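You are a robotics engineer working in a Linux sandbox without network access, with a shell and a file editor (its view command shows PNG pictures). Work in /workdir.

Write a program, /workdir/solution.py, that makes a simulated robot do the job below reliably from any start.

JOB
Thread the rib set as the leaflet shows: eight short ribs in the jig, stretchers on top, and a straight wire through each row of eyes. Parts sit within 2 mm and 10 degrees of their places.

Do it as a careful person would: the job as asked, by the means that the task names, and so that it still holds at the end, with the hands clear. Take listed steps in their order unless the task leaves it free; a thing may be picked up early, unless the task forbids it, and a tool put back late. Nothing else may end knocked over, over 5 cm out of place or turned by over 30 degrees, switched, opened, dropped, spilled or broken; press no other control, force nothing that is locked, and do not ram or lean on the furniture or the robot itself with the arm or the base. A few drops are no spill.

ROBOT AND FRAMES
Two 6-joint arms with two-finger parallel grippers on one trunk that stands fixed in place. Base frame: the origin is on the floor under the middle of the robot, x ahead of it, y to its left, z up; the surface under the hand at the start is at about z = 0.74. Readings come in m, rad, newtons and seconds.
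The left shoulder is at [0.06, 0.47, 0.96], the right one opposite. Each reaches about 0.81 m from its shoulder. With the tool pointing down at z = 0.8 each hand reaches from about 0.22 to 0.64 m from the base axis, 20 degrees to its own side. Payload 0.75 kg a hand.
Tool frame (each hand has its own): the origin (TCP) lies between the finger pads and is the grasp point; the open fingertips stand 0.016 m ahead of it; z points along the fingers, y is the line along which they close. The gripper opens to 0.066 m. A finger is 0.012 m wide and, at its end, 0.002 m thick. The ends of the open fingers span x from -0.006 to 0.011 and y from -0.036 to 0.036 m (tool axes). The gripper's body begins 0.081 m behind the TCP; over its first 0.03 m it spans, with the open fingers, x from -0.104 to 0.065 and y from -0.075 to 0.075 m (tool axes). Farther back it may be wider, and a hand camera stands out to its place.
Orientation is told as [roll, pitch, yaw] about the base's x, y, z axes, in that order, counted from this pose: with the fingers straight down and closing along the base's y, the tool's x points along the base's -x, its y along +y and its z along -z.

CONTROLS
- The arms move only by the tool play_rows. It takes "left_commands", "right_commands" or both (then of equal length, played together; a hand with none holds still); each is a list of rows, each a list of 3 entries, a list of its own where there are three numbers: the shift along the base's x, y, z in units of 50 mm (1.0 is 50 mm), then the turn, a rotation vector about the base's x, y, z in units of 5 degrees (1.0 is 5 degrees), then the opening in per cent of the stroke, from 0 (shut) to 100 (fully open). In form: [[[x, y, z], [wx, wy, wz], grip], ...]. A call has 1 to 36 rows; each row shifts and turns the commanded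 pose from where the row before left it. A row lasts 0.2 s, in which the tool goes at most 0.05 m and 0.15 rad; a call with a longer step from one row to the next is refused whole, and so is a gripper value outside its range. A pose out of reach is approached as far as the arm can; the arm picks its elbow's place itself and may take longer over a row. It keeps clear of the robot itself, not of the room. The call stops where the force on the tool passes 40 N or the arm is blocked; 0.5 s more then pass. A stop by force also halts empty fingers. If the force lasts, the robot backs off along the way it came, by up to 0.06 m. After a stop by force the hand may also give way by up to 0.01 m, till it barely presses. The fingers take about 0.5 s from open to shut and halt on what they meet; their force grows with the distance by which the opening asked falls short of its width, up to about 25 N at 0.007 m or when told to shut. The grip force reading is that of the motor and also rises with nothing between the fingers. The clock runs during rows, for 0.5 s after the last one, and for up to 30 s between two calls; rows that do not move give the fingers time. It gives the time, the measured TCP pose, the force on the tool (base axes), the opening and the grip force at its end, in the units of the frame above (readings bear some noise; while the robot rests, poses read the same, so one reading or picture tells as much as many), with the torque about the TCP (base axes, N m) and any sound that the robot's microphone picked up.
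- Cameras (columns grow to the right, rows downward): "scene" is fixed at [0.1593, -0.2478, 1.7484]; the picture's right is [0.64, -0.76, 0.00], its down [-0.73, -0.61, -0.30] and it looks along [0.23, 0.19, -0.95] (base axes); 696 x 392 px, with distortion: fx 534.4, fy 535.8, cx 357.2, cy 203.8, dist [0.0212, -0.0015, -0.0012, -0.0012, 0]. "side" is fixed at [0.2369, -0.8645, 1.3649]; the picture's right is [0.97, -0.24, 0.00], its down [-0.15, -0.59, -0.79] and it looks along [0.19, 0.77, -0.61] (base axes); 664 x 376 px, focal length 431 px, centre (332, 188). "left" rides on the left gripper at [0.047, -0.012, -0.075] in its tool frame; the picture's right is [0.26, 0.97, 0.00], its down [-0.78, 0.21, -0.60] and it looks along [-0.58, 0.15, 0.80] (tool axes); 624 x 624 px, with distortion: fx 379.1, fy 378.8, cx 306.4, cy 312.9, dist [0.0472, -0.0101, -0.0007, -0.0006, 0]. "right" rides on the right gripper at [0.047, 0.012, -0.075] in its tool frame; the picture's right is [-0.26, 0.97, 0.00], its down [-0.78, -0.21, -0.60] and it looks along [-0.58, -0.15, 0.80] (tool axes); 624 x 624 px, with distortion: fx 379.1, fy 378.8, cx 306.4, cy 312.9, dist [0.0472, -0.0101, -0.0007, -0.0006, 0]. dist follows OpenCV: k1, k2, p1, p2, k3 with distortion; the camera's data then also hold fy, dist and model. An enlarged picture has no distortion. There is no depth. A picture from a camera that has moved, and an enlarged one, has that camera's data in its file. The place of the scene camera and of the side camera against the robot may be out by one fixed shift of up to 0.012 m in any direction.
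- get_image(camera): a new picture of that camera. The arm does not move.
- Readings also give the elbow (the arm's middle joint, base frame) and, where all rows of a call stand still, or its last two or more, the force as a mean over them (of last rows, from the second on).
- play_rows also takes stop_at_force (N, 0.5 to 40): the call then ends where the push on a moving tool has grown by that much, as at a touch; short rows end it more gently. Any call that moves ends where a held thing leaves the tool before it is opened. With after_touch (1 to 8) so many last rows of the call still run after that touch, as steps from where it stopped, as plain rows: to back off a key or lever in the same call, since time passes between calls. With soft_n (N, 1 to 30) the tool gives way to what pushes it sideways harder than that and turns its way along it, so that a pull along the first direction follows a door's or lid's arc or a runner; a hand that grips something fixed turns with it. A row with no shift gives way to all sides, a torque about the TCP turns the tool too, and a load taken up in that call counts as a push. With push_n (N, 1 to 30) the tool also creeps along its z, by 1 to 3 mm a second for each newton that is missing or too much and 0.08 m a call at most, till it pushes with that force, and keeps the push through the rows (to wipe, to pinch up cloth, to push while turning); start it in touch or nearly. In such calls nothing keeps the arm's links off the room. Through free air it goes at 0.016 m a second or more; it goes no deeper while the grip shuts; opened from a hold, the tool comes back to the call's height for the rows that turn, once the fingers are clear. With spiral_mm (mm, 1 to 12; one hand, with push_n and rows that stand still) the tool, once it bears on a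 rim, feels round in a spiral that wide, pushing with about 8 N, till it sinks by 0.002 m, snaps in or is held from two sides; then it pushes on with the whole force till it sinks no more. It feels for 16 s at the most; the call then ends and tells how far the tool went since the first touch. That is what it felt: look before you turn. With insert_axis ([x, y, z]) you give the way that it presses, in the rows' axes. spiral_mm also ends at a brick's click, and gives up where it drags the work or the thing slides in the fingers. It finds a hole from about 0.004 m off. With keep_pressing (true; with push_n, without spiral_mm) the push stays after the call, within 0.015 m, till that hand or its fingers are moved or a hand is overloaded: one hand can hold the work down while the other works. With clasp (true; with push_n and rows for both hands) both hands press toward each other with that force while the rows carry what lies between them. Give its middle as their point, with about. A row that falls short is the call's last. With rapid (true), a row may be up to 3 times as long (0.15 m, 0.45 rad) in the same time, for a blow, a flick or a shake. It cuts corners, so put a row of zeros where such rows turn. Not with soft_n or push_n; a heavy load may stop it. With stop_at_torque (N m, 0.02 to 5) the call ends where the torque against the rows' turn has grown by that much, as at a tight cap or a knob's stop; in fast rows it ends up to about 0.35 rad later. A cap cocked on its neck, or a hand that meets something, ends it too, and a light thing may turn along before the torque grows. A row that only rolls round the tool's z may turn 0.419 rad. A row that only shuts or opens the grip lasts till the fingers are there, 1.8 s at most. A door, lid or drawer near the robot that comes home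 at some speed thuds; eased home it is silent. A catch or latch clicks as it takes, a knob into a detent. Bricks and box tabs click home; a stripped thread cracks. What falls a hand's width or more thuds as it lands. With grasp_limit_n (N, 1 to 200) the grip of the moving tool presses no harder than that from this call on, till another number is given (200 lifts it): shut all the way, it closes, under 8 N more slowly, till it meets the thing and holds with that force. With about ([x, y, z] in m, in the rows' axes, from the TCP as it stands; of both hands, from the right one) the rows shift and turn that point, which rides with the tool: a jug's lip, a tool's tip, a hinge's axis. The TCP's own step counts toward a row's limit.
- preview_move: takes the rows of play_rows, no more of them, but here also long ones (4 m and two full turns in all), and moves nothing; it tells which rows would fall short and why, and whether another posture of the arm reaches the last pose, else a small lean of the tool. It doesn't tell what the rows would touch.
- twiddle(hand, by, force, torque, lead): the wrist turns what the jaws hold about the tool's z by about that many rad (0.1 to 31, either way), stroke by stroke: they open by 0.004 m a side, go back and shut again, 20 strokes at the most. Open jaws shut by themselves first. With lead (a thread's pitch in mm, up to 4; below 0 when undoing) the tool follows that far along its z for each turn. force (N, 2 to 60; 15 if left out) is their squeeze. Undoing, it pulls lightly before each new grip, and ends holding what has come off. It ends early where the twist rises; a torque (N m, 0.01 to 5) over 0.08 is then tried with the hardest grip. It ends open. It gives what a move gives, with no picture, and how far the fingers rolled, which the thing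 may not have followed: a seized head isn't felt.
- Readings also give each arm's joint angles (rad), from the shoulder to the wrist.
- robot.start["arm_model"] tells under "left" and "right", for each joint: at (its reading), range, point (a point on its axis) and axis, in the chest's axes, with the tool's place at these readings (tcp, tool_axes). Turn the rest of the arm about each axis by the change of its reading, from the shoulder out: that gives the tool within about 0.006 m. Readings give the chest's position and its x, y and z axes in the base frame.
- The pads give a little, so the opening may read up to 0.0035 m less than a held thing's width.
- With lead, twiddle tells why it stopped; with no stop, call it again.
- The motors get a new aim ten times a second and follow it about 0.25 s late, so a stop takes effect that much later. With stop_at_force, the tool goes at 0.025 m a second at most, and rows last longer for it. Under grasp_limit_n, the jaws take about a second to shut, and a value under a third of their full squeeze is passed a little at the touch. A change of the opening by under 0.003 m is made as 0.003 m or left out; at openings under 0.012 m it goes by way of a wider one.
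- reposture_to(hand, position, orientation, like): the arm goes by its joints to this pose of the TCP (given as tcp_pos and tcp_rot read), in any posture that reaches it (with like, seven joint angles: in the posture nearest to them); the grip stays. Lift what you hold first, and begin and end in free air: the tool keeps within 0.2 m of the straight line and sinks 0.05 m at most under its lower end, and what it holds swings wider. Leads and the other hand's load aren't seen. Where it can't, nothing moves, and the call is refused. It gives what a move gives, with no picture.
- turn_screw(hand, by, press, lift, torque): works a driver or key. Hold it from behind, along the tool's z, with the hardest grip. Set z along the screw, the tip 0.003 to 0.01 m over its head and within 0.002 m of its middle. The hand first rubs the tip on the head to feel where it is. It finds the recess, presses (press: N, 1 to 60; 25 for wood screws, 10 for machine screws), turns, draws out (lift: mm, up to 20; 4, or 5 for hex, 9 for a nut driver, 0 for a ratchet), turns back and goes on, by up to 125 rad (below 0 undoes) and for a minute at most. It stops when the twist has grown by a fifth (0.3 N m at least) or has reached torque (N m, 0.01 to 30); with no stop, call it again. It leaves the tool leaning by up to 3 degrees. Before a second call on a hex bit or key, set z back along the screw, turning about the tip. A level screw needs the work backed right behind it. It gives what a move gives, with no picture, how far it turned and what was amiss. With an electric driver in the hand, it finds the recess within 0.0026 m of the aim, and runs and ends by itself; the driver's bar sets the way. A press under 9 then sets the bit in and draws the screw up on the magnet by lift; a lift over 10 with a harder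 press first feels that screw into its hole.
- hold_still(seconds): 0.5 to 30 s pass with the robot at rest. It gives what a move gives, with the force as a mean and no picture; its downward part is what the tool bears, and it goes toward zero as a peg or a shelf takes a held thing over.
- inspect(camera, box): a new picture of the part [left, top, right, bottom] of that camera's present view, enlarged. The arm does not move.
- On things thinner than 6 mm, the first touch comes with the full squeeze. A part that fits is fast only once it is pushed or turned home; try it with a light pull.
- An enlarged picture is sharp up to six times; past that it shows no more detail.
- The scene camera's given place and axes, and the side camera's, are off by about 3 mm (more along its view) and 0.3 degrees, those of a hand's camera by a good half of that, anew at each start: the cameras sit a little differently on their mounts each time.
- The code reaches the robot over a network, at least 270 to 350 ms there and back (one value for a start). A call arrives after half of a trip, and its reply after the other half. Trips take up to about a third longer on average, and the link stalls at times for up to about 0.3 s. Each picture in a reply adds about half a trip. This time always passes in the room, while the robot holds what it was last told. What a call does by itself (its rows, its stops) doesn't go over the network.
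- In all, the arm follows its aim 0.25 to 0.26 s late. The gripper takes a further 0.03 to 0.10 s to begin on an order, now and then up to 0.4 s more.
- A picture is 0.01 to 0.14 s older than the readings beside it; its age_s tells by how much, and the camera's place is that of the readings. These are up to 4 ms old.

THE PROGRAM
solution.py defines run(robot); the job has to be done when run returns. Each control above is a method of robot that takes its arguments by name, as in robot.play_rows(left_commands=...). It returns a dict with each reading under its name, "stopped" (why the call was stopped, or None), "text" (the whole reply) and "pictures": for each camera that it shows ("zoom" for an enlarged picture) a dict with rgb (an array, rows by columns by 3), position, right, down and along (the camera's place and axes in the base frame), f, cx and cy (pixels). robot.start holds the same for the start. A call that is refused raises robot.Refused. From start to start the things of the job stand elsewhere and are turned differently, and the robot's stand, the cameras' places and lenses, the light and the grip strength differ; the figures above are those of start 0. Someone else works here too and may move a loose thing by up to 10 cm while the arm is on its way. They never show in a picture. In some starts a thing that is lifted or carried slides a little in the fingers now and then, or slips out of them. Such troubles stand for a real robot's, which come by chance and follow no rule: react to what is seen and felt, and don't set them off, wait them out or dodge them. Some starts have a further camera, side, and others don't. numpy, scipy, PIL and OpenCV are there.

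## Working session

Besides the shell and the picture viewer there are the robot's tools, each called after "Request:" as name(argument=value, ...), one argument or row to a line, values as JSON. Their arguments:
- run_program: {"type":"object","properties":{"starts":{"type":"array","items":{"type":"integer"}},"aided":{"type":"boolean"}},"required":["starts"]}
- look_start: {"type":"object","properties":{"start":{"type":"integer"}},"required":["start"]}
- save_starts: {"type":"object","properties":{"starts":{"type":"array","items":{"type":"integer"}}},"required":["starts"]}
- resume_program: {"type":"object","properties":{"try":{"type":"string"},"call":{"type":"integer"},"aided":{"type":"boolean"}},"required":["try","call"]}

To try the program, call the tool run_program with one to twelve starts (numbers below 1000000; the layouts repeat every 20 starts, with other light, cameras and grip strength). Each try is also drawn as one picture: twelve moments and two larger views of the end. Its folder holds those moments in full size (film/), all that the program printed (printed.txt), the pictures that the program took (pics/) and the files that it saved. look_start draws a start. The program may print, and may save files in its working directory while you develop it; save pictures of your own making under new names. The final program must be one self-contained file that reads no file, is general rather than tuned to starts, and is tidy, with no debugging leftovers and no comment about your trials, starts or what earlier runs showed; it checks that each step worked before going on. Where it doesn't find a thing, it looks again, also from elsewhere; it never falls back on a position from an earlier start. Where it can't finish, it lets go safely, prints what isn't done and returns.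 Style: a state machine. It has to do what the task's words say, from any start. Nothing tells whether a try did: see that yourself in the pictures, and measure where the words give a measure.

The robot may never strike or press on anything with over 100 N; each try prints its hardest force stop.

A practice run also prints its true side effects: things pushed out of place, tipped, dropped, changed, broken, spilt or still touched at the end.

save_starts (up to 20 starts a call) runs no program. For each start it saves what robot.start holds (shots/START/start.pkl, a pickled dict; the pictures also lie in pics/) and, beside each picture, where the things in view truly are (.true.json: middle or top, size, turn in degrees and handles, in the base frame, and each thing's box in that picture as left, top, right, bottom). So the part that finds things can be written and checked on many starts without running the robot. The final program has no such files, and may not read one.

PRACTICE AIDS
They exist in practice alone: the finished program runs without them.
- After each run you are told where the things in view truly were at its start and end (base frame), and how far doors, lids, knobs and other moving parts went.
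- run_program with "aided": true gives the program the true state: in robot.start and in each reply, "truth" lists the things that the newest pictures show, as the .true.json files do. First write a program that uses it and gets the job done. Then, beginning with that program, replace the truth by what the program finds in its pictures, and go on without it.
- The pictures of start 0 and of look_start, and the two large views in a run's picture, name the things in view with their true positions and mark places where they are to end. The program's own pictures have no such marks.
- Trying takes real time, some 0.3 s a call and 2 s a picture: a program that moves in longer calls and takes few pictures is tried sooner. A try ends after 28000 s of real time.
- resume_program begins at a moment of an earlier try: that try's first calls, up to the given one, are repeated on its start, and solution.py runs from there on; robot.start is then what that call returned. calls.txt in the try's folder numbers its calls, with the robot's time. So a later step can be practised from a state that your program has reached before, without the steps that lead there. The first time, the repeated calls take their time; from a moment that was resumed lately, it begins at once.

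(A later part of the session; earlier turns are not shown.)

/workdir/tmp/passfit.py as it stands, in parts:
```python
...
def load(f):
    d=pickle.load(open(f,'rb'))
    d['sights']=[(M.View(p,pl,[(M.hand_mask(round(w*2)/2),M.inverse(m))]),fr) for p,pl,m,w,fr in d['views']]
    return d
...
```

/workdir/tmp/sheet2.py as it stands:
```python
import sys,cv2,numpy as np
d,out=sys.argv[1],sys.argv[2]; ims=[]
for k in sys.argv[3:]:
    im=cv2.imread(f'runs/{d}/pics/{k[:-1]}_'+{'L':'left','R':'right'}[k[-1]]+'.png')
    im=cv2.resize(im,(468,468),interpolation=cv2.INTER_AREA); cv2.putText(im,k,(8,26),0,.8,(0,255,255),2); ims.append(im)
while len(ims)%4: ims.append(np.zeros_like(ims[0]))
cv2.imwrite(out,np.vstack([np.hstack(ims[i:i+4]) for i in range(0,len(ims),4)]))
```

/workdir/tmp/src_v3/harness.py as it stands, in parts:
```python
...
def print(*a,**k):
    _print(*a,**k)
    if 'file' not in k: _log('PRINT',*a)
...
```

View /workdir/tmp/ends0.png

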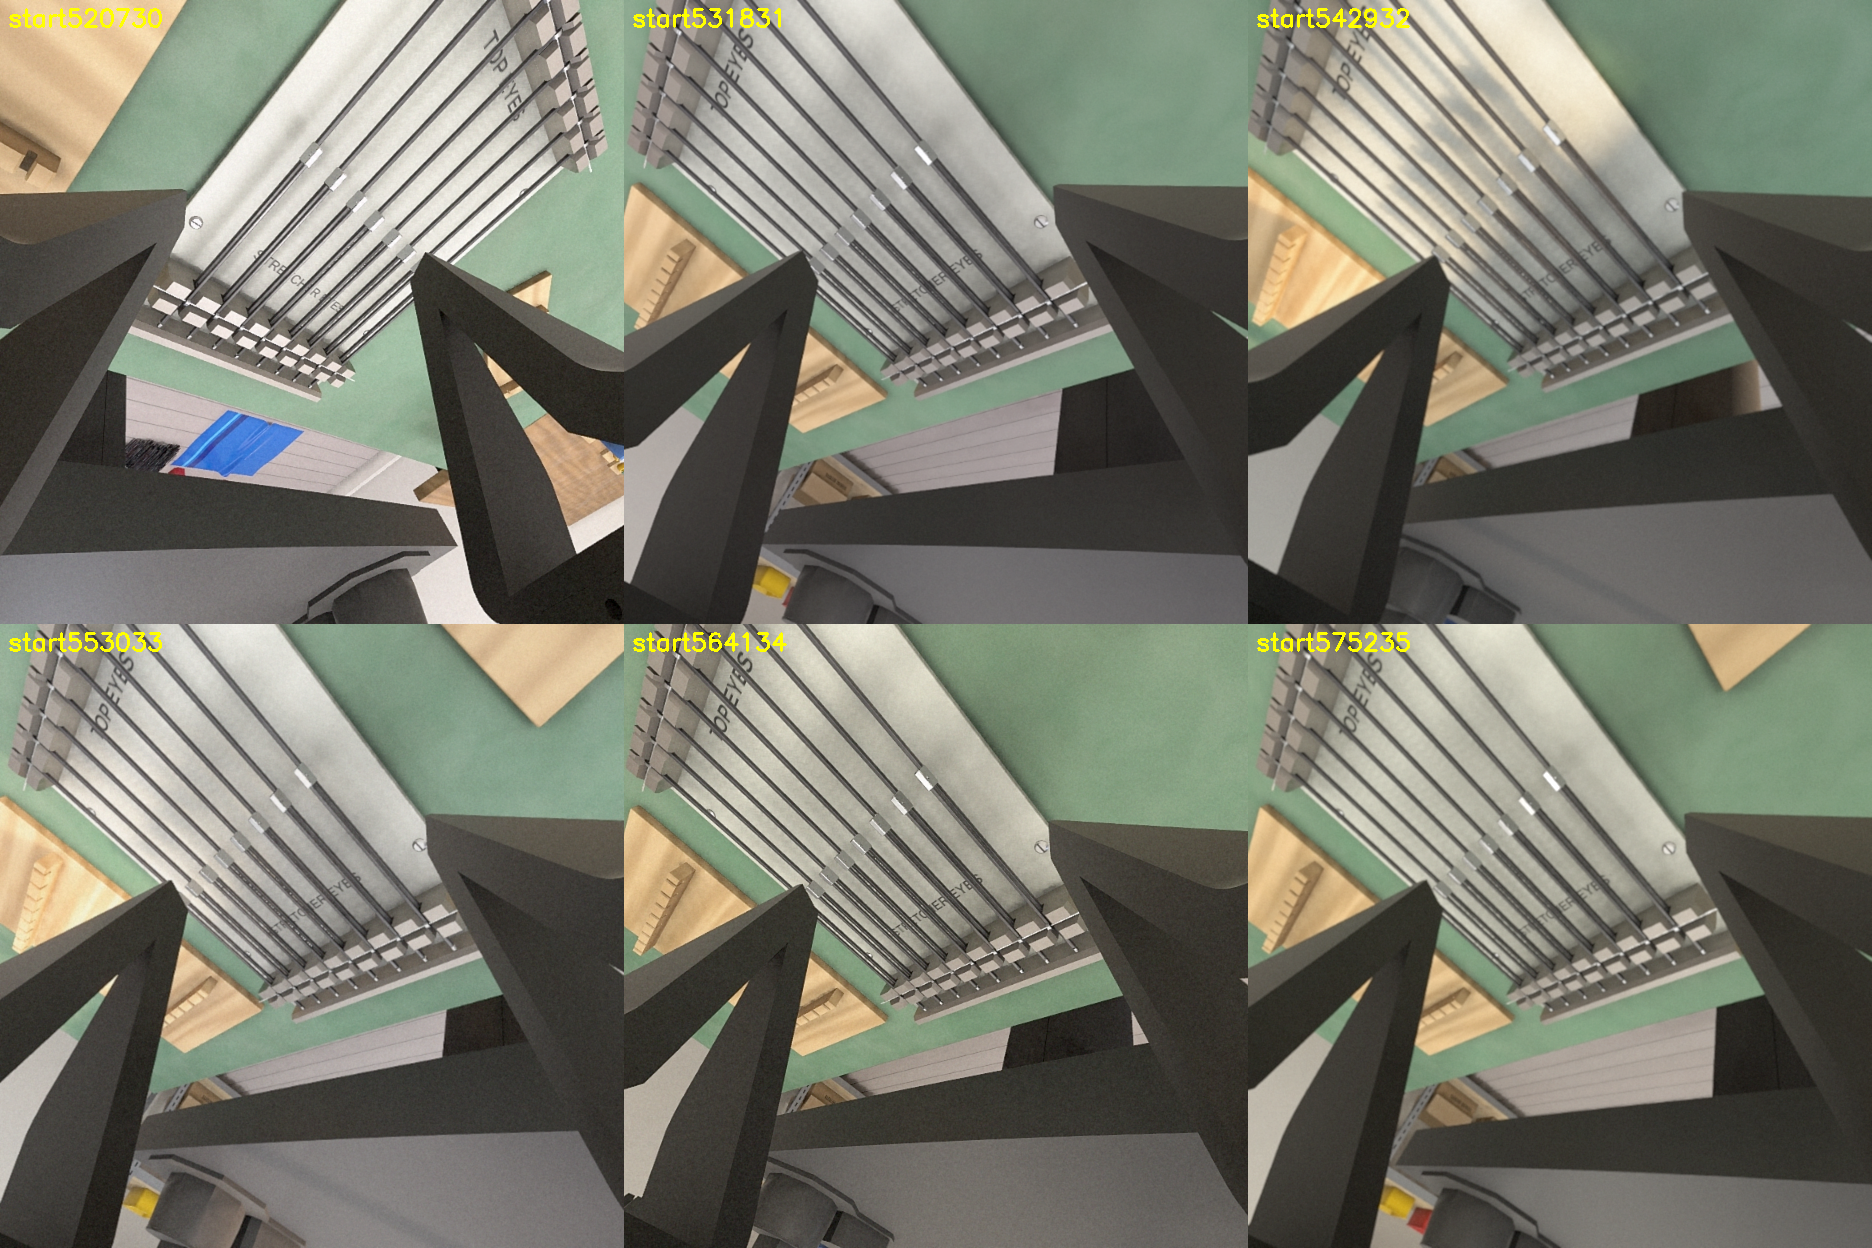

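View /workdir/tmp/ends1.png

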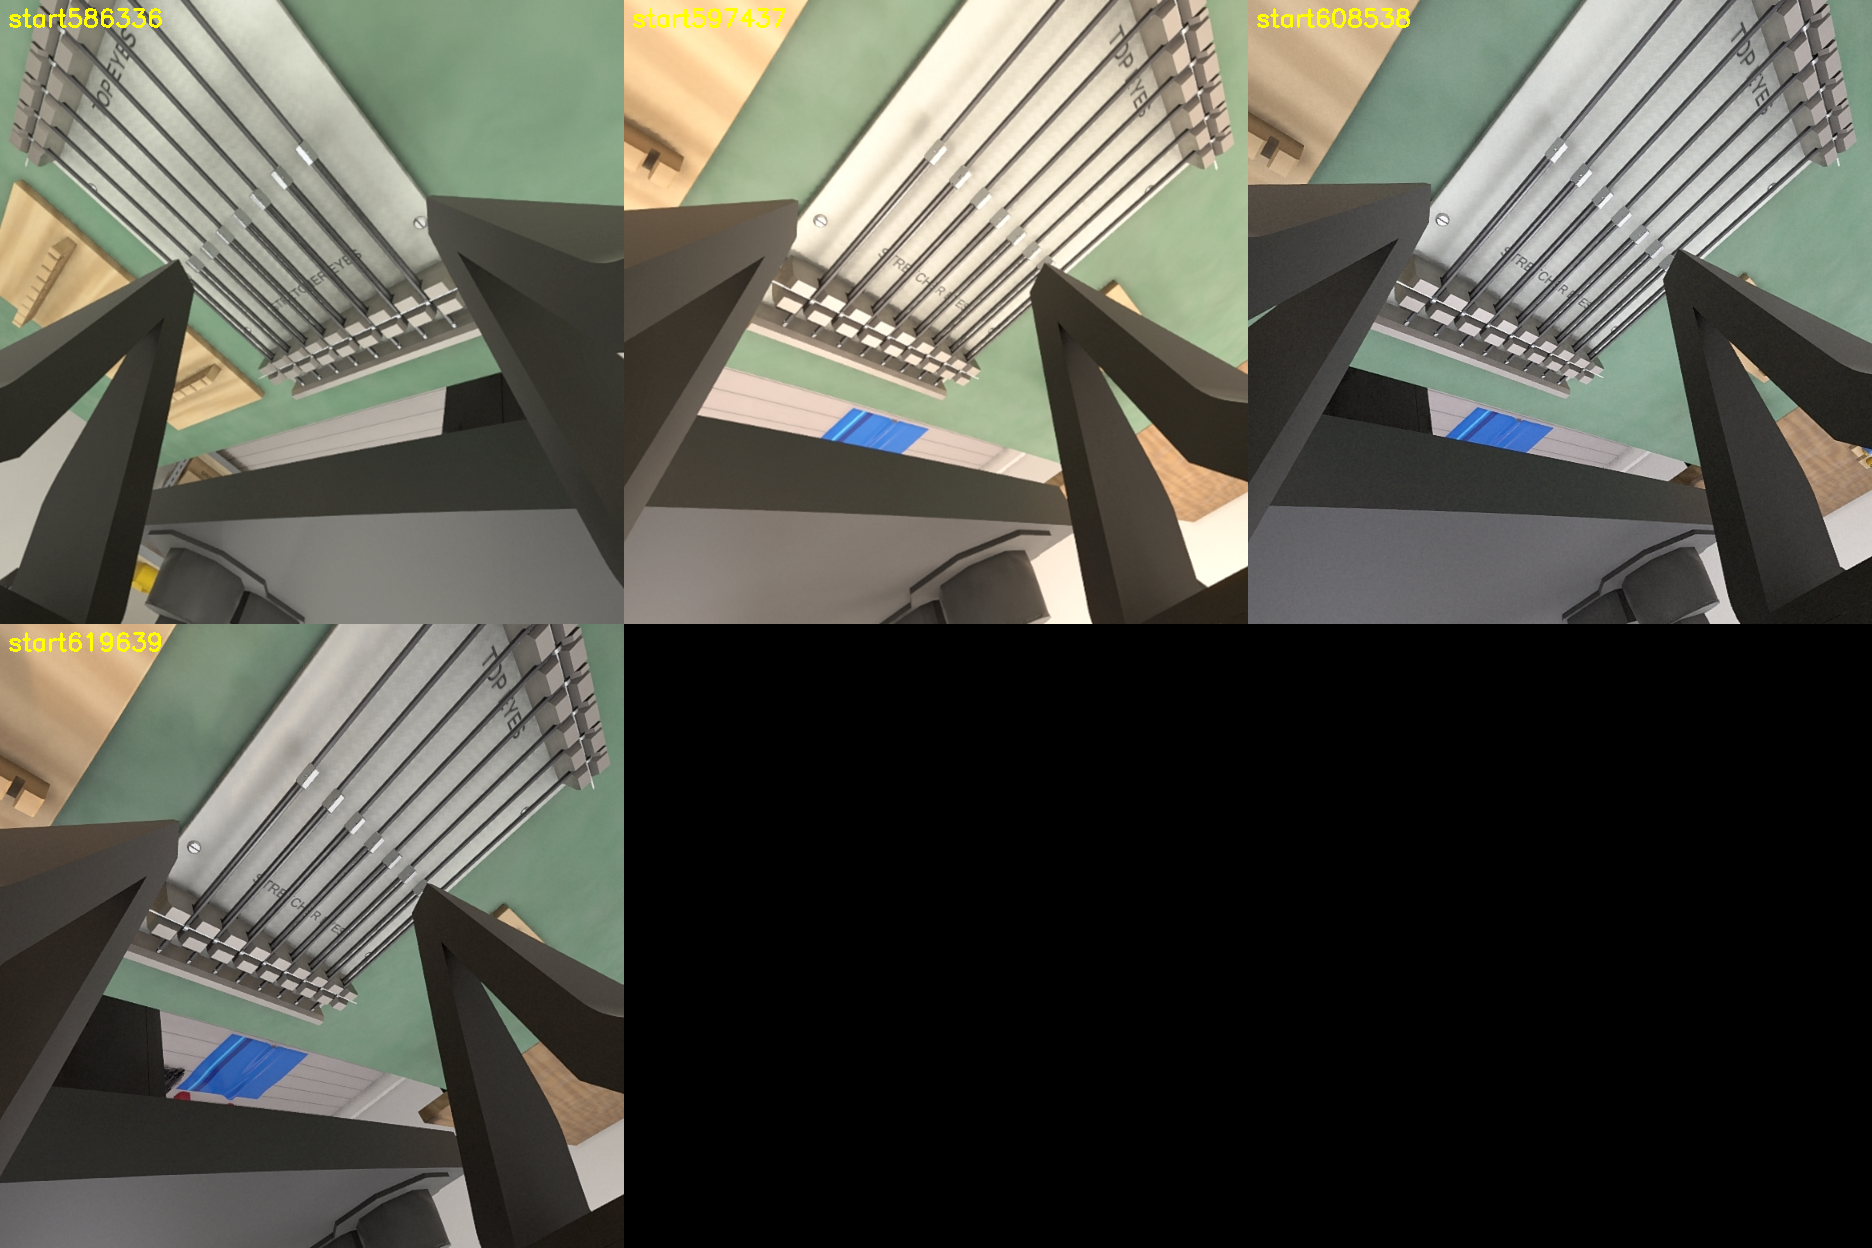

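```bash
cd /workdir && sed -n 1,80p replay.py; ls runs/046_start575235 runs/046_start575235/pics | head -30; sed -n 1,12p runs/046_start575235/calls.txt; ls tmp/*.py
```

```text
"""Offline replay of a recorded try with that try's own solution.py; returns module and events."""
import sys,os,glob,pickle,json,importlib.util,cv2,numpy as np
def loadpic(path):
    d=json.load(open(path+'.json')); d['rgb']=cv2.imread(path+'.png')[:,:,::-1].copy(); return d
class End(BaseException): pass
class Fake:
    class Refused(Exception): pass
    def __init__(s,run):
        s.dir=f'/workdir/runs/{run}'; s.start,s.calls=pickle.load(open(s.dir+'/calls.pkl','rb')); s.n=0
        files=sorted(f[:-4] for f in glob.glob(s.dir+'/pics/*.png'))
        files.sort(key=lambda f:int(os.path.basename(f).split('_')[0]))
        s.start=dict(s.start,pictures={f.split('_')[-1]:loadpic(f) for f in files if os.path.basename(f).startswith('000_')})
        s.files=[f for f in files if not os.path.basename(f).startswith('000_')]
        s.picof={}; k=0
        for n,(fn,_,rep) in enumerate(s.calls,1):
            if rep.get('pictures'): s.picof[n]=s.files[k] if k<len(s.files) else None; k+=1
    def __getattr__(s,name):
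        def call(**k):
            if s.n>=len(s.calls): raise End()
            fn,kk,rep=s.calls[s.n]; s.n+=1
            if fn!=name: print('diverged at',s.n,fn,name); raise End()
            if rep.get('pictures'): rep=dict(rep,pictures={c:loadpic(s.picof[s.n]) for c in rep['pictures']})
            return rep
        return call
def module(path):
    spec=importlib.util.spec_from_file_location('m',path); m=importlib.util.module_from_spec(spec); spec.loader.exec_module(m); return m
runs/046_start575235:
calls.txt
film
film.png
pics
printed.txt
solution.py

runs/046_start575235/pics:
000_left.json
000_left.png
000_right.json
000_right.png
000_scene.json
000_scene.png
000_side.json
000_side.png
005_left.json
005_left.png
010_right.json
010_right.png
014_left.json
014_left.png
017_left.json
017_left.png
019_left.json
019_left.png
023_left.json
023_left.png
030_left.json
1 5.3 s play_rows
2 11.8 s play_rows
3 12.2 s get_image
4 19.6 s play_rows
5 26.1 s play_rows
6 26.5 s get_image
7 34.2 s play_rows
8 38.1 s play_rows
9 38.5 s get_image
10 46.6 s play_rows
11 47.0 s get_image
12 50.9 s play_rows
tmp/a.py
tmp/b.py
tmp/ban.py
tmp/bcol.py
tmp/c.py
tmp/collect.py
tmp/collect2.py
tmp/conv.py
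tmp/creep.py
tmp/d.py
tmp/e.py
tmp/e1.py
tmp/e2.py
tmp/e3.py
tmp/e4.py
tmp/e5.py
tmp/ed1.py
tmp/ends.py
tmp/exp1.py
tmp/exp10.py
tmp/exp11.py
tmp/exp11_body.py
tmp/exp12.py
tmp/exp2.py
tmp/exp3.py
tmp/exp4.py
tmp/exp5.py
tmp/exp6.py
tmp/exp7.py
tmp/exp8.py
tmp/exp9.py
tmp/exp9_head.py
tmp/f.py
tmp/final_v1.py
tmp/final_v2.py
tmp/final_v3.py
tmp/final_v4.py
tmp/g.py
tmp/h1.py
tmp/h2.py
tmp/h3.py
tmp/h4.py
tmp/h5.py
tmp/h6.py
tmp/hcollect.py
tmp/k1.py
tmp/k2.py
tmp/main010.py
tmp/main011.py
tmp/main012.py
tmp/main013.py
tmp/over.py
tmp/passfit.py
tmp/passfit2.py
tmp/pic.py
tmp/r1.py
tmp/reach.py
tmp/ribs.py
tmp/rp.py
tmp/rp2.py
tmp/rp3.py
tmp/rp4.py
tmp/rp5.py
tmp/rp6.py
tmp/servo1.py
tmp/servo2.py
tmp/servo3.py
tmp/servolib.py
tmp/sheet2.py
tmp/simpush.py
tmp/simpush2.py
tmp/solution013.py
tmp/still.py
tmp/v1.py
tmp/v2.py
tmp/v3.py
tmp/v4.py
tmp/v5.py
tmp/wcollect.py
tmp/wcollect2.py
tmp/wt.py
tmp/wt2.py
tmp/x1.py
tmp/x2.py
tmp/zoomrail.py
```

```bash
cd /workdir && cat src/p6_job.py
```

```text
# ---------------------------------------------------------------------------------------------------------- the job

class Job(Bench):
    """The state machine.  Each state is a method that does one step, checks it and returns the next state."""

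    MOST_SETBACKS = 8       # in a row, with no new part in its place

    def __init__(self, robot):
        super().__init__(robot)
        self.ribs, self.filled, self.threaded = [], [False] * 8, [False] * 2
        self.part = self.slot = self.route = self.row = self.berth = self.lean = self.roll = self.pushes = None
        self.faults = (Trouble, robot.Refused, np.linalg.LinAlgError)
        self.inserted = self.fed = False        # whether the wire in work is in its comb, and went in as it should

    def run(self):
        state, most_done = self.calibrate, 0
        while state:
            try:
                state = state()
            except self.faults as trouble:
                print(f"Setback: {trouble}.")
                self.setbacks += 1
                state = self.recover if self.setbacks <= self.MOST_SETBACKS else self.finish
            if sum(self.filled + self.threaded) > most_done:
                most_done, self.setbacks = sum(self.filled + self.threaded), 0

    def calibrate(self):
        """Finds how the hand cameras sit, and roughly where the things stand."""
        pictures = self.robot.start["pictures"]
        views = [View(picture) for name, picture in pictures.items() if name not in ("left", "right")]
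        for arm in self.arms:
            picture = pictures[arm.name]
            if arm.calibrate(arm.view(picture)):
                views.append(arm.view(picture))
        colours = ColourMap(views)
        for thing in (self.jig, self.rack, self.wire_rack):
            thing.place_by(colours)
        return self.survey

    def survey(self):
        """Looks where the ribs lie."""
        for arm, yaw in itertools.product(self.arms, (0, 50, -50)):
            if not arm.calibrated:
                self.park(arm.mate)
                arm.travel(shift(400, 250 * arm.side, 950) @ turn("z", yaw + 8 * self.whim()) @ DOWN, STROKE)
                arm.calibrate(arm.view())
        if not all(arm.calibrated for arm in self.arms):
            raise Trouble("a hand camera does not show the fingers")
        in_jig, before = self.ribs_in(self.jig, map(jig_seat, range(8)), self.arms), self.filled
        self.filled = [rib is not None and rib.seated(slot) for slot, rib in enumerate(in_jig)]
        if np.greater(before, self.filled).any():
            raise Trouble("a rib seems to have left its slot")
        ready = all(self.filled) or any(self.threaded)
        if self.inserted:
            return self.check_wire if ready and self.fed and self.part.mishaps < 3 else self.draw_wire
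        if ready:
            return self.finish if all(self.threaded) else self.take_wire
        in_rack = self.ribs_in(self.rack, [shift(0, y, RACK_SEAT) for y in RACK_SLOTS], [self.left])
        self.ribs = [rib for rib, done in zip(in_jig + in_rack, self.filled + [False] * 8) if rib and not done]
        if len(self.ribs) < self.filled.count(False):
            raise Trouble("a rib is missing")
        return self.choose

    def recover(self):
        """Takes empty hands clear, looks afresh, and goes on from where the job stands."""
        for arm in self.free_arms():
            if arm.tool[2, 3] < TABLE + 140:
                arm.grip(max(arm.opening, 14) if arm.width > Rib.least_width else 0)
                arm.move(arm.tool @ shift(z=-40), pace=14)
        if self.right.load and self.inserted:
            return self.withdraw_wire
        if self.setbacks > 1:
            for thing in (self.jig, self.rack, self.wire_rack):
                thing.disturb(10)
        for arm in self.arms:
            if arm.load:
                arm.load.mishaps += 1
                self.overview(self.jig, [arm.mate])
                if arm.load.mishaps < 3:
                    return self.carry_on()
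                self.put_back(arm)
        return self.survey

    def finish(self):
        """Leaves both hands empty and clear, and tells what is not done."""
        for arm in sorted(self.arms, key=lambda arm: arm.load is not None):
            lay_back = self.withdraw_wire if self.inserted else functools.partial(self.put_back, arm)
            for way_out in (lay_back, arm.set_down):
                with contextlib.suppress(*self.faults):
                    if arm.load:
                        way_out()
            with contextlib.suppress(*self.faults):
                self.park(arm)
        for slot in np.flatnonzero(np.logical_not(self.filled)):
            print(f"Not done: the rib for slot {slot + 1} from the left.")
        for row in np.flatnonzero(np.logical_not(self.threaded)):
            print(f"Not done: the wire through the {('top', 'stretcher')[row]} eyes.")

    def carry_on(self):
        """The state that takes a held part onward."""
        if isinstance(self.part, Wire):
            return self.feed_wire
        return self.pass_rib if len(self.route) > 1 else self.lay_rib

    # -------------------------------------------------------------------------------------------------------- ribs

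    def routes(self, rib, slot):
        """The ways to bring a rib to a slot, each as its cost and the arms with their grips in turn."""
        firsts = [Rib.grip(70, lean) for lean in (0, -15, 10, -25)]
        for arm in self.arms:
            giving = [self.ease_of_taking(arm.mate, rib, first) for first in firsts]
            for lean in range(-20, 36, 5):
                grip = Rib.laying_grip(lean)
                laying = self.ease(arm, self.jig, jig_seat(slot) @ grip)
                options = [(self.ease_of_taking(arm, rib, grip), abs(lean - 5) / 400, [])]
                options += [(ease, 0.45 + abs(lean - 25) / 200 + rank / 100, [(arm.mate, first)])
                            for rank, (ease, first) in enumerate(zip(giving, firsts))
                            if apply(first, GRIPPER_BODY)[:, 0].min() > apply(grip, GRIPPER_BODY)[:, 0].max() + 10]
                for taking, cost, before in options:
                    least = min(taking, laying)
                    if least > 0.02:
                        yield cost - 3 * least + 8 * max(0.12 - least, 0) + 0.06 * self.whim(), before + [(arm, grip)]

    def choose(self):
        """Shares the ribs out among the empty slots and takes up the leftmost; a rib that is in the way goes first."""
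        slots = [slot for slot in range(8) if not self.filled[slot]]
        astray = [rib for rib in self.ribs if rib.thing is self.jig]
        ribs, slots = (astray, slots[:1]) if astray else (self.ribs, slots)
        best = [[min(self.routes(rib, slot), key=lambda route: route[0], default=(100, None)) for rib in ribs]
                for slot in slots]
        chosen = linear_sum_assignment([[cost for cost, _ in row] for row in best])[1][0]
        self.slot, self.part, self.route = slots[0], ribs[chosen], best[0][chosen][1]
        if self.route is None:
            raise Trouble("no arm can bring a rib to the next slot")
        return self.take_rib

    def take_rib(self):
        (arm, grip), (layer, laying) = self.route[0], self.route[-1]
        self.make_sure(layer, self.jig, jig_seat(self.slot) @ laying)
        self.take(arm, self.part, grip)
        self.ribs.remove(self.part)
        arm.move(shift(z=14) @ arm.tool, pace=8)
        return self.carry_on()

    def pass_rib(self):
        """Hands the rib over above the table, for a slot or a turn that one arm alone can't reach."""
        (giver, _), (taker, grip) = self.route
        meeting = shift(380 + 15 * self.whim(), 0, TABLE + 95) @ turn("z", 90 * giver.side)
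        self.park(taker)
        giver.travel(self.atlas.goal(self.jig, giver, inverse(self.jig.rest) @ meeting @ inverse(self.part.in_tool)))
        giving, sights, above = self.atlas.hand(self.jig, giver), [], grip @ shift(z=-50)
        rib = Rib(self.jig, giving @ self.part.in_tool)
        aside = max((turn("x", roll) @ above for roll in (-28, 28)),
                    key=lambda relative: self.ease(taker, self.jig, rib.place @ relative))
        for relative in (aside, above):
            view = self.look_from(taker, self.jig, rib.place @ relative)
            view.hidden.append((RIB_MASK, self.expected(self.jig, view) @ rib.place))
            self.atlas.sight(self.jig, view)
            frame = self.expected(self.jig, view)
            view.hidden[-1] = (hand_mask(round(giver.width)), frame @ giving)
            sights.append((view, frame))
        self.aim_at(rib, sights, spread(2, (0.06, 0.003, 0.008)) + carry(shift(70), spread(0, (0, 0.03, 0))))
        self.close_on(taker, rib, grip)
        self.part, self.route, rib.place, giver.load = rib, self.route[1:], jig_seat(self.slot), None
        giver.grip(20)
        giver.move(giver.tool @ shift(z=-40))
        return self.lay_rib

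    def lay_rib(self):
        """Lowers the rib into its slot, and lets go once the picture shows it down."""
        arm, rib, seat = self.route[0][0], self.part, jig_seat(self.slot)
        self.visit(arm, self.jig, shift(z=28) @ seat @ inverse(rib.in_tool))
        self.locate(self.jig, self.inspect_load(arm))
        for _ in range(3):
            self.lower(arm, self.jig, seat @ inverse(rib.in_tool))
            self.locate(self.jig, self.inspect_load(arm))
            if Rib(self.jig, self.atlas.hand(self.jig, arm) @ rib.in_tool).seated(self.slot, within=(2.5, 2.2, 4.5)):
                break
        arm.let_go()
        return self.check_rib

    def check_rib(self):
        rib, = self.ribs_in(self.jig, [jig_seat(self.slot)], [self.route[0][0]])
        self.filled[self.slot] = rib is not None and rib.seated(self.slot)
        if not self.filled[self.slot]:
            raise Trouble("the rib is not seated")
        return self.survey if all(self.filled) else self.choose

    # ------------------------------------------------------------------------------------------------------- wires

    def plan_wire(self, wires):
        """Picks the wire, the hand's lean and its roll for feeding that the right arm finds easiest."""
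        arm, options = self.right, []
        for lean, roll in itertools.product(range(-25, 11, 5), range(-35, 36, 5)):
            grip = Wire.grip(Wire.HOLD, lean)
            ease = self.ease(arm, self.jig, *[feeding(self.row, Wire.HOLD, roll, depth, 3, dip) @ grip
                                              for depth, dip in ((0, 0), (12, 16), (Wire.FED, 35))])
            for wire, first in itertools.product(wires, (0, -15, 15)):
                rolled = Wire(wire.thing, wire.place @ turn("x", first))
                least = min(ease, self.ease_of_taking(arm, rolled, grip))
                cost = (abs(lean + 15) + abs(first) + 2 * abs(roll)) / 500 + 0.01 * self.whim()
                options.append((least - cost + 3 * min(least - 0.1, 0), rolled, lean, roll))
        _, self.part, self.lean, self.roll = max(options, key=lambda option: option[0])

    def take_wire(self):
        self.row, arm, wires = self.threaded.index(False), self.right, []
        self.make_sure(arm, self.jig, wire_seat(self.row) @ Wire.grip(WIRE_END, 0))
        sights = self.overviews(self.wire_rack, [arm])
        for wire in filter(None, (Wire.find(self.wire_rack, shift(0, y, WIRE_SEAT), sights) for y in WIRE_SLOTS)):
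            wires += [wire, Wire(self.wire_rack, wire.place @ turn("z", 180))]
        if not wires:
            raise Trouble("a wire is missing")
        self.plan_wire(wires)
        self.berth = self.part.place
        self.take(arm, self.part, Wire.grip(Wire.HOLD, self.lean))
        return self.lift_wire

    def lift_wire(self):
        """Lifts the wire out and over the middle of its holder, to see that this stays behind."""
        arm, rack, down = self.right, self.wire_rack, self.right.tool
        lifted, aside = shift(z=14) @ down, -self.berth[1, 3]
        arm.move(lifted, pace=8)
        arm.move(shift(*aside * rack.rest[:3, 1]) @ lifted, pace=10)
        view = arm.view()
        stayed, followed = (Fit(rack.shape, [(view, self.expected(rack, view))], guess, spread((1, 1.5, 3), 0.01)).share
                            for guess in (np.eye(4), shift(0, aside, 6)))
        if followed < stayed + 0.2:
            return self.feed_wire
        arm.move(lifted, down, pace=8, free=False)
        arm.let_go()
        raise Trouble("the holder comes along with the wire")

    def feeding(self, depth, rise=3.0, dip=0.0, aside=0.0):
        return feeding(self.row, self.part.hold(), self.roll, depth, rise, dip, aside)

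    def slide(self, depth, place, pace):
        """Moves the held wire to a pose in which its tip is this deep in the comb, and tells whether it ran freely."""
        arm, goal = self.right, self.holding(self.right, place)
        arm.move(goal, pace=pace)
        self.part.place = wire_seat(self.row) @ shift(WIRE_END + COMB_END - depth)
        return arm.miss(goal)[0] < 5

    def feed_wire(self):
        """Works the tip down into the groove and slides it along the floor till the wire's middle is over the comb."""
        arm, wire, side = self.right, self.part, 1 if self.roll >= 0 else -1
        self.visit(arm, self.jig, self.feeding(Wire.FED - 5, 24, -24) @ inverse(wire.in_tool))
        self.locate(self.jig, self.inspect_load(arm))
        over = self.feeding(7, 11, -9, 2 * side)
        arm.move(self.holding(arm, self.feeding(7, 24, -24)), self.holding(arm, over), pace=20)
        self.inspect_load(arm)
        arm.settle(self.holding(arm, over))
        self.inserted, self.fed, wire.thing, wire.place = True, False, self.jig, over
        for depth, dip, sway in Wire.ENTRY + [(depth, 3.5, -0.7) for depth in np.linspace(30, Wire.FED, 5)]:
            pressed, lying = self.feeding(depth, 3, dip, side * sway), self.feeding(depth, 3, 0, side * sway)
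            wire.in_tool = wire.in_tool @ inverse(pressed) @ lying
            if not self.slide(depth, lying, 4):
                raise Trouble("the wire catches")
        return self.release_wire

    def release_wire(self):
        self.jig.disturb(0.5)
        self.fed, self.pushes, self.part.mishaps = True, 0, 0
        self.right.let_go()
        return self.check_wire

    def draw_wire(self):
        """Takes hold again, well clear of the comb, of a wire that has to come out; far in, it takes two pulls."""
        arm = self.right
        self.park(arm.mate)
        with contextlib.suppress(Trouble):
            self.watch_wire(arm)
        hold = np.clip(COMB_END + 42 - self.overhang(), -50, WIRE_END - 4)
        self.take(arm, self.part, turn("x", self.roll) @ Wire.grip(hold, self.lean) @ shift(z=1.5))
        if hold < 58:
            return self.withdraw_wire
        self.pull(Wire.FED - 5)
        arm.let_go()
        self.watch_wire(arm)
        if self.overhang() < COMB_END - 15:
            raise Trouble("the wire has not come out")
        return self.draw_wire

    def withdraw_wire(self):
        """Pulls the held wire out of the comb and lays it back, for a fresh grip."""
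        arm, wire, in_comb = self.right, self.part, self.part.place
        self.pull(-10)
        arm.move(arm.tool @ shift(z=-20), pace=8)
        try:
            self.inspect_load(arm)
        except Trouble:
            arm.load, wire.place = None, in_comb
            raise
        self.inserted, wire.thing, wire.place, wire.mishaps = False, self.wire_rack, self.berth, 3
        self.put_back(arm)
        return self.survey

    def pull(self, last):
        """Pulls the held wire back till its tip is at this depth.  One that binds is let go, if it will stay."""
        first, self.fed, self.right.squeeze = WIRE_END + COMB_END - self.overhang(), False, Wire.PULLING_SQUEEZE
        for depth in np.linspace(first, last, int(abs(first - last) // 18) + 2)[1:]:
            if not self.slide(depth, self.feeding(depth, 4 - depth / 60), 6):
                self.jig.disturb(3)
                if depth > 50:
                    self.right.let_go()
                raise Trouble("the wire binds")

    def overhang(self):
        """How far the wire lies to the right of its place."""
        return (inverse(wire_seat(self.row)) @ self.part.place)[0, 3]

    def watch_wire(self, arm):
        """Fits the wire's end on an arm's side of the comb in two views, and checks that it lies in the groove."""
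        wire, seat, sights = self.part, wire_seat(self.row), []
        (x, top), end = COMBS[self.row], WIRE_END + max(-arm.side * self.overhang(), 0)
        targets = [(x, arm.side * y, top - 5) for y in np.linspace(30, end + 20, 8)]
        for tilts in ((-28,), (12, 4, -4)):
            spots = [(x + np.sign(x) * 150 * np.tan(np.radians(tilt)), arm.side * (end / 2 + back), top + 150)
                     for tilt in tilts for back in (25, 70)]
            view = self.look_from(arm, self.jig, self.vantage([arm], self.jig, spots, targets)[1])
            sights.append((view, self.locate(self.jig, view)))
        guess, mouth = seat @ shift(self.overhang()), shift(-arm.side * COMB_END - self.overhang())
        fits = [Fit(None, sights, guess, carry(mouth, doubt), [(COMB_MASK, np.eye(4))], Ridges)
                for doubt in (spread(0.4, 0.004), spread((1, 1.5, 3), (0.01, 0.03, 0.012)))]
        fit = max(fits, key=lambda fit: fit.share)
        if fit.count < 8 or fit.share < 0.45:
            raise Trouble("the wire is not where it was")
        wire.place = fit.pose
        if not wire.fit_along(sights):
            raise Trouble("the wire's end is not to be seen")
        stations = np.outer((COMB_END + arm.side * self.overhang(), WIRE_END), (-arm.side, 0, 0))
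        if np.abs(apply(inverse(seat) @ wire.place, stations)[:, 1:]).max() > 2.1:
            wire.mishaps += 2
            raise Trouble("the wire has left its groove")

    def check_wire(self):
        """Looks at the wire's outer end, and at both ends once it is near its place."""
        overhangs = []
        for arm in self.arms if self.overhang() < 5 else [self.right]:
            self.park(arm.mate)
            self.watch_wire(arm)
            overhangs.append(self.overhang())
        self.part.place = wire_seat(self.row) @ shift(np.mean(overhangs))
        if abs(self.overhang()) > (1.2 if self.pushes < 4 else 1.7):
            return self.push_wire
        self.threaded[self.row], self.inserted = True, False
        return self.survey

    def push_wire(self):
        """Pushes the wire to its place with the back of a finger, while the other hand watches it come out."""
        wire, seat = self.part, wire_seat(self.row)
        arm = self.right if self.overhang() > 0 else self.left
        way, out = -arm.side, abs(self.overhang())
        self.pushes += 1
        if self.pushes % 5 == 0:
            raise Trouble("the wire will not stay in the middle")
        line_up = seat @ turn("z", 90 - 90 * way)
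        pusher = max((Wire.pusher(lean, side) for lean in (0, -10, 10, -20, 20, -30, 30, -35, 35) for side in (1, -1)),
                     key=lambda pusher: self.ease(arm, self.jig, line_up @ pusher, line_up @ shift(out + 12) @ pusher))

        def behind(mm, rise):
            return self.atlas.goal(self.jig, arm, line_up @ shift(mm, 0, rise) @ pusher)

        self.visit(arm, self.jig, line_up @ shift(out + 12, 0, 20) @ pusher, 0)
        arm.move(behind(out + 12, -1), behind(out + 7, -1), pace=8)
        arm.settle(behind(out + 7, -1))
        for at in np.linspace(out, 4, int(out // 18) + 2)[1:] if out > 5 else [out + 1]:
            arm.move(behind(at, 1 - 2 * at / max(out, 5)), pace=5)
            wire.place = seat @ shift(way * min(at, out))
            if arm.miss(behind(at, 0))[0] > 6:
                wire.mishaps += 1
                raise Trouble("the wire catches")
        self.watch_wire(arm.mate)
        for _ in range(5):
            if way * self.overhang() < 0.8:
                break
            at = (inverse(line_up) @ self.atlas.hand(self.jig, arm) @ inverse(pusher))[0, 3]
            at -= 0.85 * way * self.overhang()
            arm.move(behind(at, 1), pace=2)
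            view = arm.mate.view()
            if not wire.fit_along([(view, self.locate(self.jig, view))]):
                raise Trouble("the wire's end is not to be seen")
        arm.move(behind(at + 10, 3), pace=8)
        return self.check_wire


def run(robot):
    Job(robot).run()
```

```bash
cd /workdir && cat > tmp/piclist.py <<'E'
import sys,glob,json,os,numpy as np
d=f'runs/{sys.argv[1]}'
fs=sorted(glob.glob(d+'/pics/*.json'),key=lambda f:int(os.path.basename(f).split('_')[0]))
out=[]
for f in fs:
    n=os.path.basename(f)[:-5]
    if n.startswith('000'): continue
    j=json.load(open(f)); p=np.array(j['position'])*1000
    out.append(f"{n.split('_')[0]}{n.split('_')[1][0].upper()}({p[0]:.0f},{p[1]:.0f},{p[2]:.0f})")
print(' '.join(out))
E
python3 tmp/piclist.py 046_start575235; echo; python3 tmp/piclist.py 046_start542932; sed -n '/def ribs_in/,/def take(/p' src/p5_bench.py; sed -n '/def seated/,/^$/p;/def find/,/^$/p' src/p4_parts.py
```

```text
005L(455,175,964) 010R(473,-198,967) 014L(403,82,963) 017L(455,422,962) 019L(541,295,907) 023L(554,292,855) 030L(367,44,881) 036L(367,44,854) 042L(460,165,963) 047R(459,-194,966) 051L(336,237,898) 055L(342,239,840) 060L(344,22,869) 066L(342,23,842) 071L(459,164,962) 075R(458,-194,969) 079L(347,286,900) 083L(345,287,846) 090L(348,-0,875) 095L(349,-1,850) 100L(460,165,963) 104R(459,-193,967) 107L(336,215,897) 111L(341,215,842) 115L(341,-22,872) 119L(342,-21,843) 124L(458,163,962) 128R(460,-193,968) 131L(315,166,884) 135L(329,166,831) 141L(330,-42,859) 146L(330,-43,834) 150L(459,166,964) 154R(460,-193,967) 158L(283,143,850) 162L(318,144,806) 167L(316,-66,836) 173L(315,-68,809) 177L(317,-69,810) 184L(316,-74,816) 188L(458,165,964) 192R(459,-193,968) 194R(452,-191,970) 197L(457,157,962) 200L(400,65,959) 202L(460,427,963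) 205R(326,-41,904) 210R(332,-42,850) 214R(330,-37,864) 217R(332,-36,840) 222R(463,-202,968) 225L(458,167,962) 229R(340,-58,895) 233R(455,-184,972) 236L(459,163,964) 239L(459,428,959) 241L(408,63,965) 244L(435,221,904) 247L(433,222,848) 254R(409,-166,924) 256R(364,-166,932) 259R(364,-142,889) 267R(311,-58,840) 270R(311,-57,817) 274R(467,-191,968) 278L(454,171,960) 280L(486,310,901) 283L(486,310,847) 288R(418,-159,932) 291R(367,-157,941) 294R(370,-136,903) 300R(318,-78,849) 306R(317,-79,822) 311R(460,-193,968) 314L(458,166,963) 316L(459,165,964) 319R(461,-194,970) 321R(354,-272,968) 324R(575,-293,967) 326R(438,-274,906) 329R(437,-288,853) 334R(455,-289,867) 337R(567,-103,881) 339R(571,-207,865) 353R(513,-183,920) 355R(623,-185,919) 365L(517,60,914) 367L(628,107,912) 369L(628,107,913) 373L(517,60,916) 375L(628,107,912) 379R(509,-96,918) 381R(622,-93,921) 384L(459,167,963) 387R(462,-194,968) 389R(354,-284,968) 392R(576,-292,968) 394R(472,-277,906) 397R(474,-290,852) 402R(455,-289,868) 405R(362,-106,886) 407R(359,-210,871) 421R(421,-138,925) 423R(309,-186,922) 433L(424,61,919) 435L(314,60,920) 437L(314,60,920) 442L(426,61,918) 444L(314,60,922) 447R(420,-96,924) 449R(310,-96,924) 452L(458,163,962) 455R(462,-194,967)

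004L(406,67,965) 009R(393,-292,963) 014L(415,313,968) 019R(418,-24,962) 023L(275,150,891) 027L(288,147,837) 032L(283,-45,864) 037L(282,-46,838) 043L(413,61,967) 048R(408,-290,963) 052L(260,75,878) 056L(281,76,826) 061L(272,-67,855) 066L(273,-68,828) 071L(414,60,969) 075R(408,-289,963) 079L(238,122,851) 082L(269,124,805) 087L(260,-89,833) 090L(262,-91,806) 095L(414,59,968) 099R(408,-291,962) 103L(389,191,903) 106L(390,189,847) 113R(417,-160,925) 115R(367,-160,934) 119R(365,-139,888) 126R(268,-86,844) 129R(264,-88,819) 134R(408,-289,963) 137L(414,62,970) 141R(243,76,857) 144R(269,77,806) 150R(262,-107,841) 153R(259,-107,812) 157R(408,-290,962) 161L(412,61,969) 163L(475,226,909) 166L(462,224,856) 172R(421,-142,940) 174R(366,-141,951) 178R(364,-129,902) 184R(276,-133,855) 187R(275,-132,830) 192R(409,-289,962) 196L(413,61,969) 198L(476,200,909) 201L(464,200,857) 207R(305,-129,937) 209R(365,-132,956) 212R(364,-124,909) 218R(279,-156,860) 223R(280,-155,833) 227R(408,-290,963) 231L(413,60,968) 233L(418,59,966) 236R(398,-280,965) 240L(418,317,970) 243R(424,-18,965) 247L(354,117,910) 250L(367,116,858) 258R(310,-130,937) 261R(369,-132,956) 264R(366,-127,904) 271R(280,-178,860) 274R(279,-177,838) 279R(408,-290,962) 282L(413,60,968) 284L(414,60,968) 287R(408,-290,963) 290R(495,-507,965) 292R(350,-324,964) 294R(423,-364,907) 297R(415,-374,855) 301R(428,-385,869) 303R(550,-200,874) 305R(555,-303,863) 318R(465,-229,919) 320R(575,-275,918) 331L(460,-35,916) 333L(550,6,918) 335L(550,6,919) 339L(460,-36,917) 341L(550,7,920) 345R(460,-189,909) 347R(569,-184,905) 350L(414,61,968) 353R(409,-289,963) 355R(413,-289,965) 359L(406,55,970) 362R(323,-369,964) 364R(480,-491,951) 366R(460,-373,908) 369R(450,-388,856) 375R(435,-377,870) 377R(318,-214,879) 379R(314,-315,867) 394R(370,-237,917) 397R(257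,-230,918) 406L(366,-35,923) 408L(258,16,926) 410L(258,16,926) 414L(369,20,922) 416L(271,-28,924) 420R(363,-242,915) 422R(260,-195,917) 425L(422,52,971) 428R(402,-281,965)
    def ribs_in(self, thing, seats, arms):
        """The rib at each of these seats, or None."""
        sights = self.overviews(thing, arms)
        return [Rib.find(thing, seat, sights) for seat in seats]

    # ---------------------------------------------------------------------------------------------------- grasping

    def aim_at(self, part, sights, doubt=Part.KNOWN):
        if not part.fit(sights, doubt):
            raise Trouble(f"the {part.name} is not where it was")

    def take(self, arm, part, grip):
    def find(cls, thing, seat, sights):
        """The rib that slanting views show at or near a seat, the way round that matches them best, or None."""
        options = []
        for way in (0, 180):
            rib = cls(thing, seat @ turn("z", way))
            match = rib.fit(sights, spread((1, 1.2, 2), (0.06, 0.015, 0.008)))
            (dark, wide), (far_dark, far_wide) = rib.bands(sights)
            if match and min(dark, far_dark) > 0.15 and wide > far_wide - 1:
                options.append((match + 0.05 * (wide - far_wide), rib))     # the stretcher widens the near half
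        _, rib = max(options, key=lambda option: option[0], default=(0, None))
        if rib:
            rib.fit_along(sights)
        return rib

    def seated(self, slot, within=(3.5, 1.6, 2.0)):
        stations = np.array([(-100, 0, 0), (120, 0, 0)])
        misses = apply(inverse(jig_seat(slot)) @ self.place, stations) - stations
        return bool(np.all(np.abs(misses) < within))

    def find(cls, thing, seat, sights):
        """The wire that the views show at or near a seat, or None."""
        wire = cls(thing, seat)
        found = wire.fit(sights, spread((1, 1.5, 0.8), (0.01, 0.004, 0.012))) and wire.fit_along(sights)
        return wire if found else None
```

```bash
cd /workdir && python3 tmp/sheet2.py 046_start575235 tmp/s1.png 158L 162L 167L 173L 177L 184L 188L 192R 205R 210R 214R 217R 222R 225L 229R 233R
```

```text
(no output)
```

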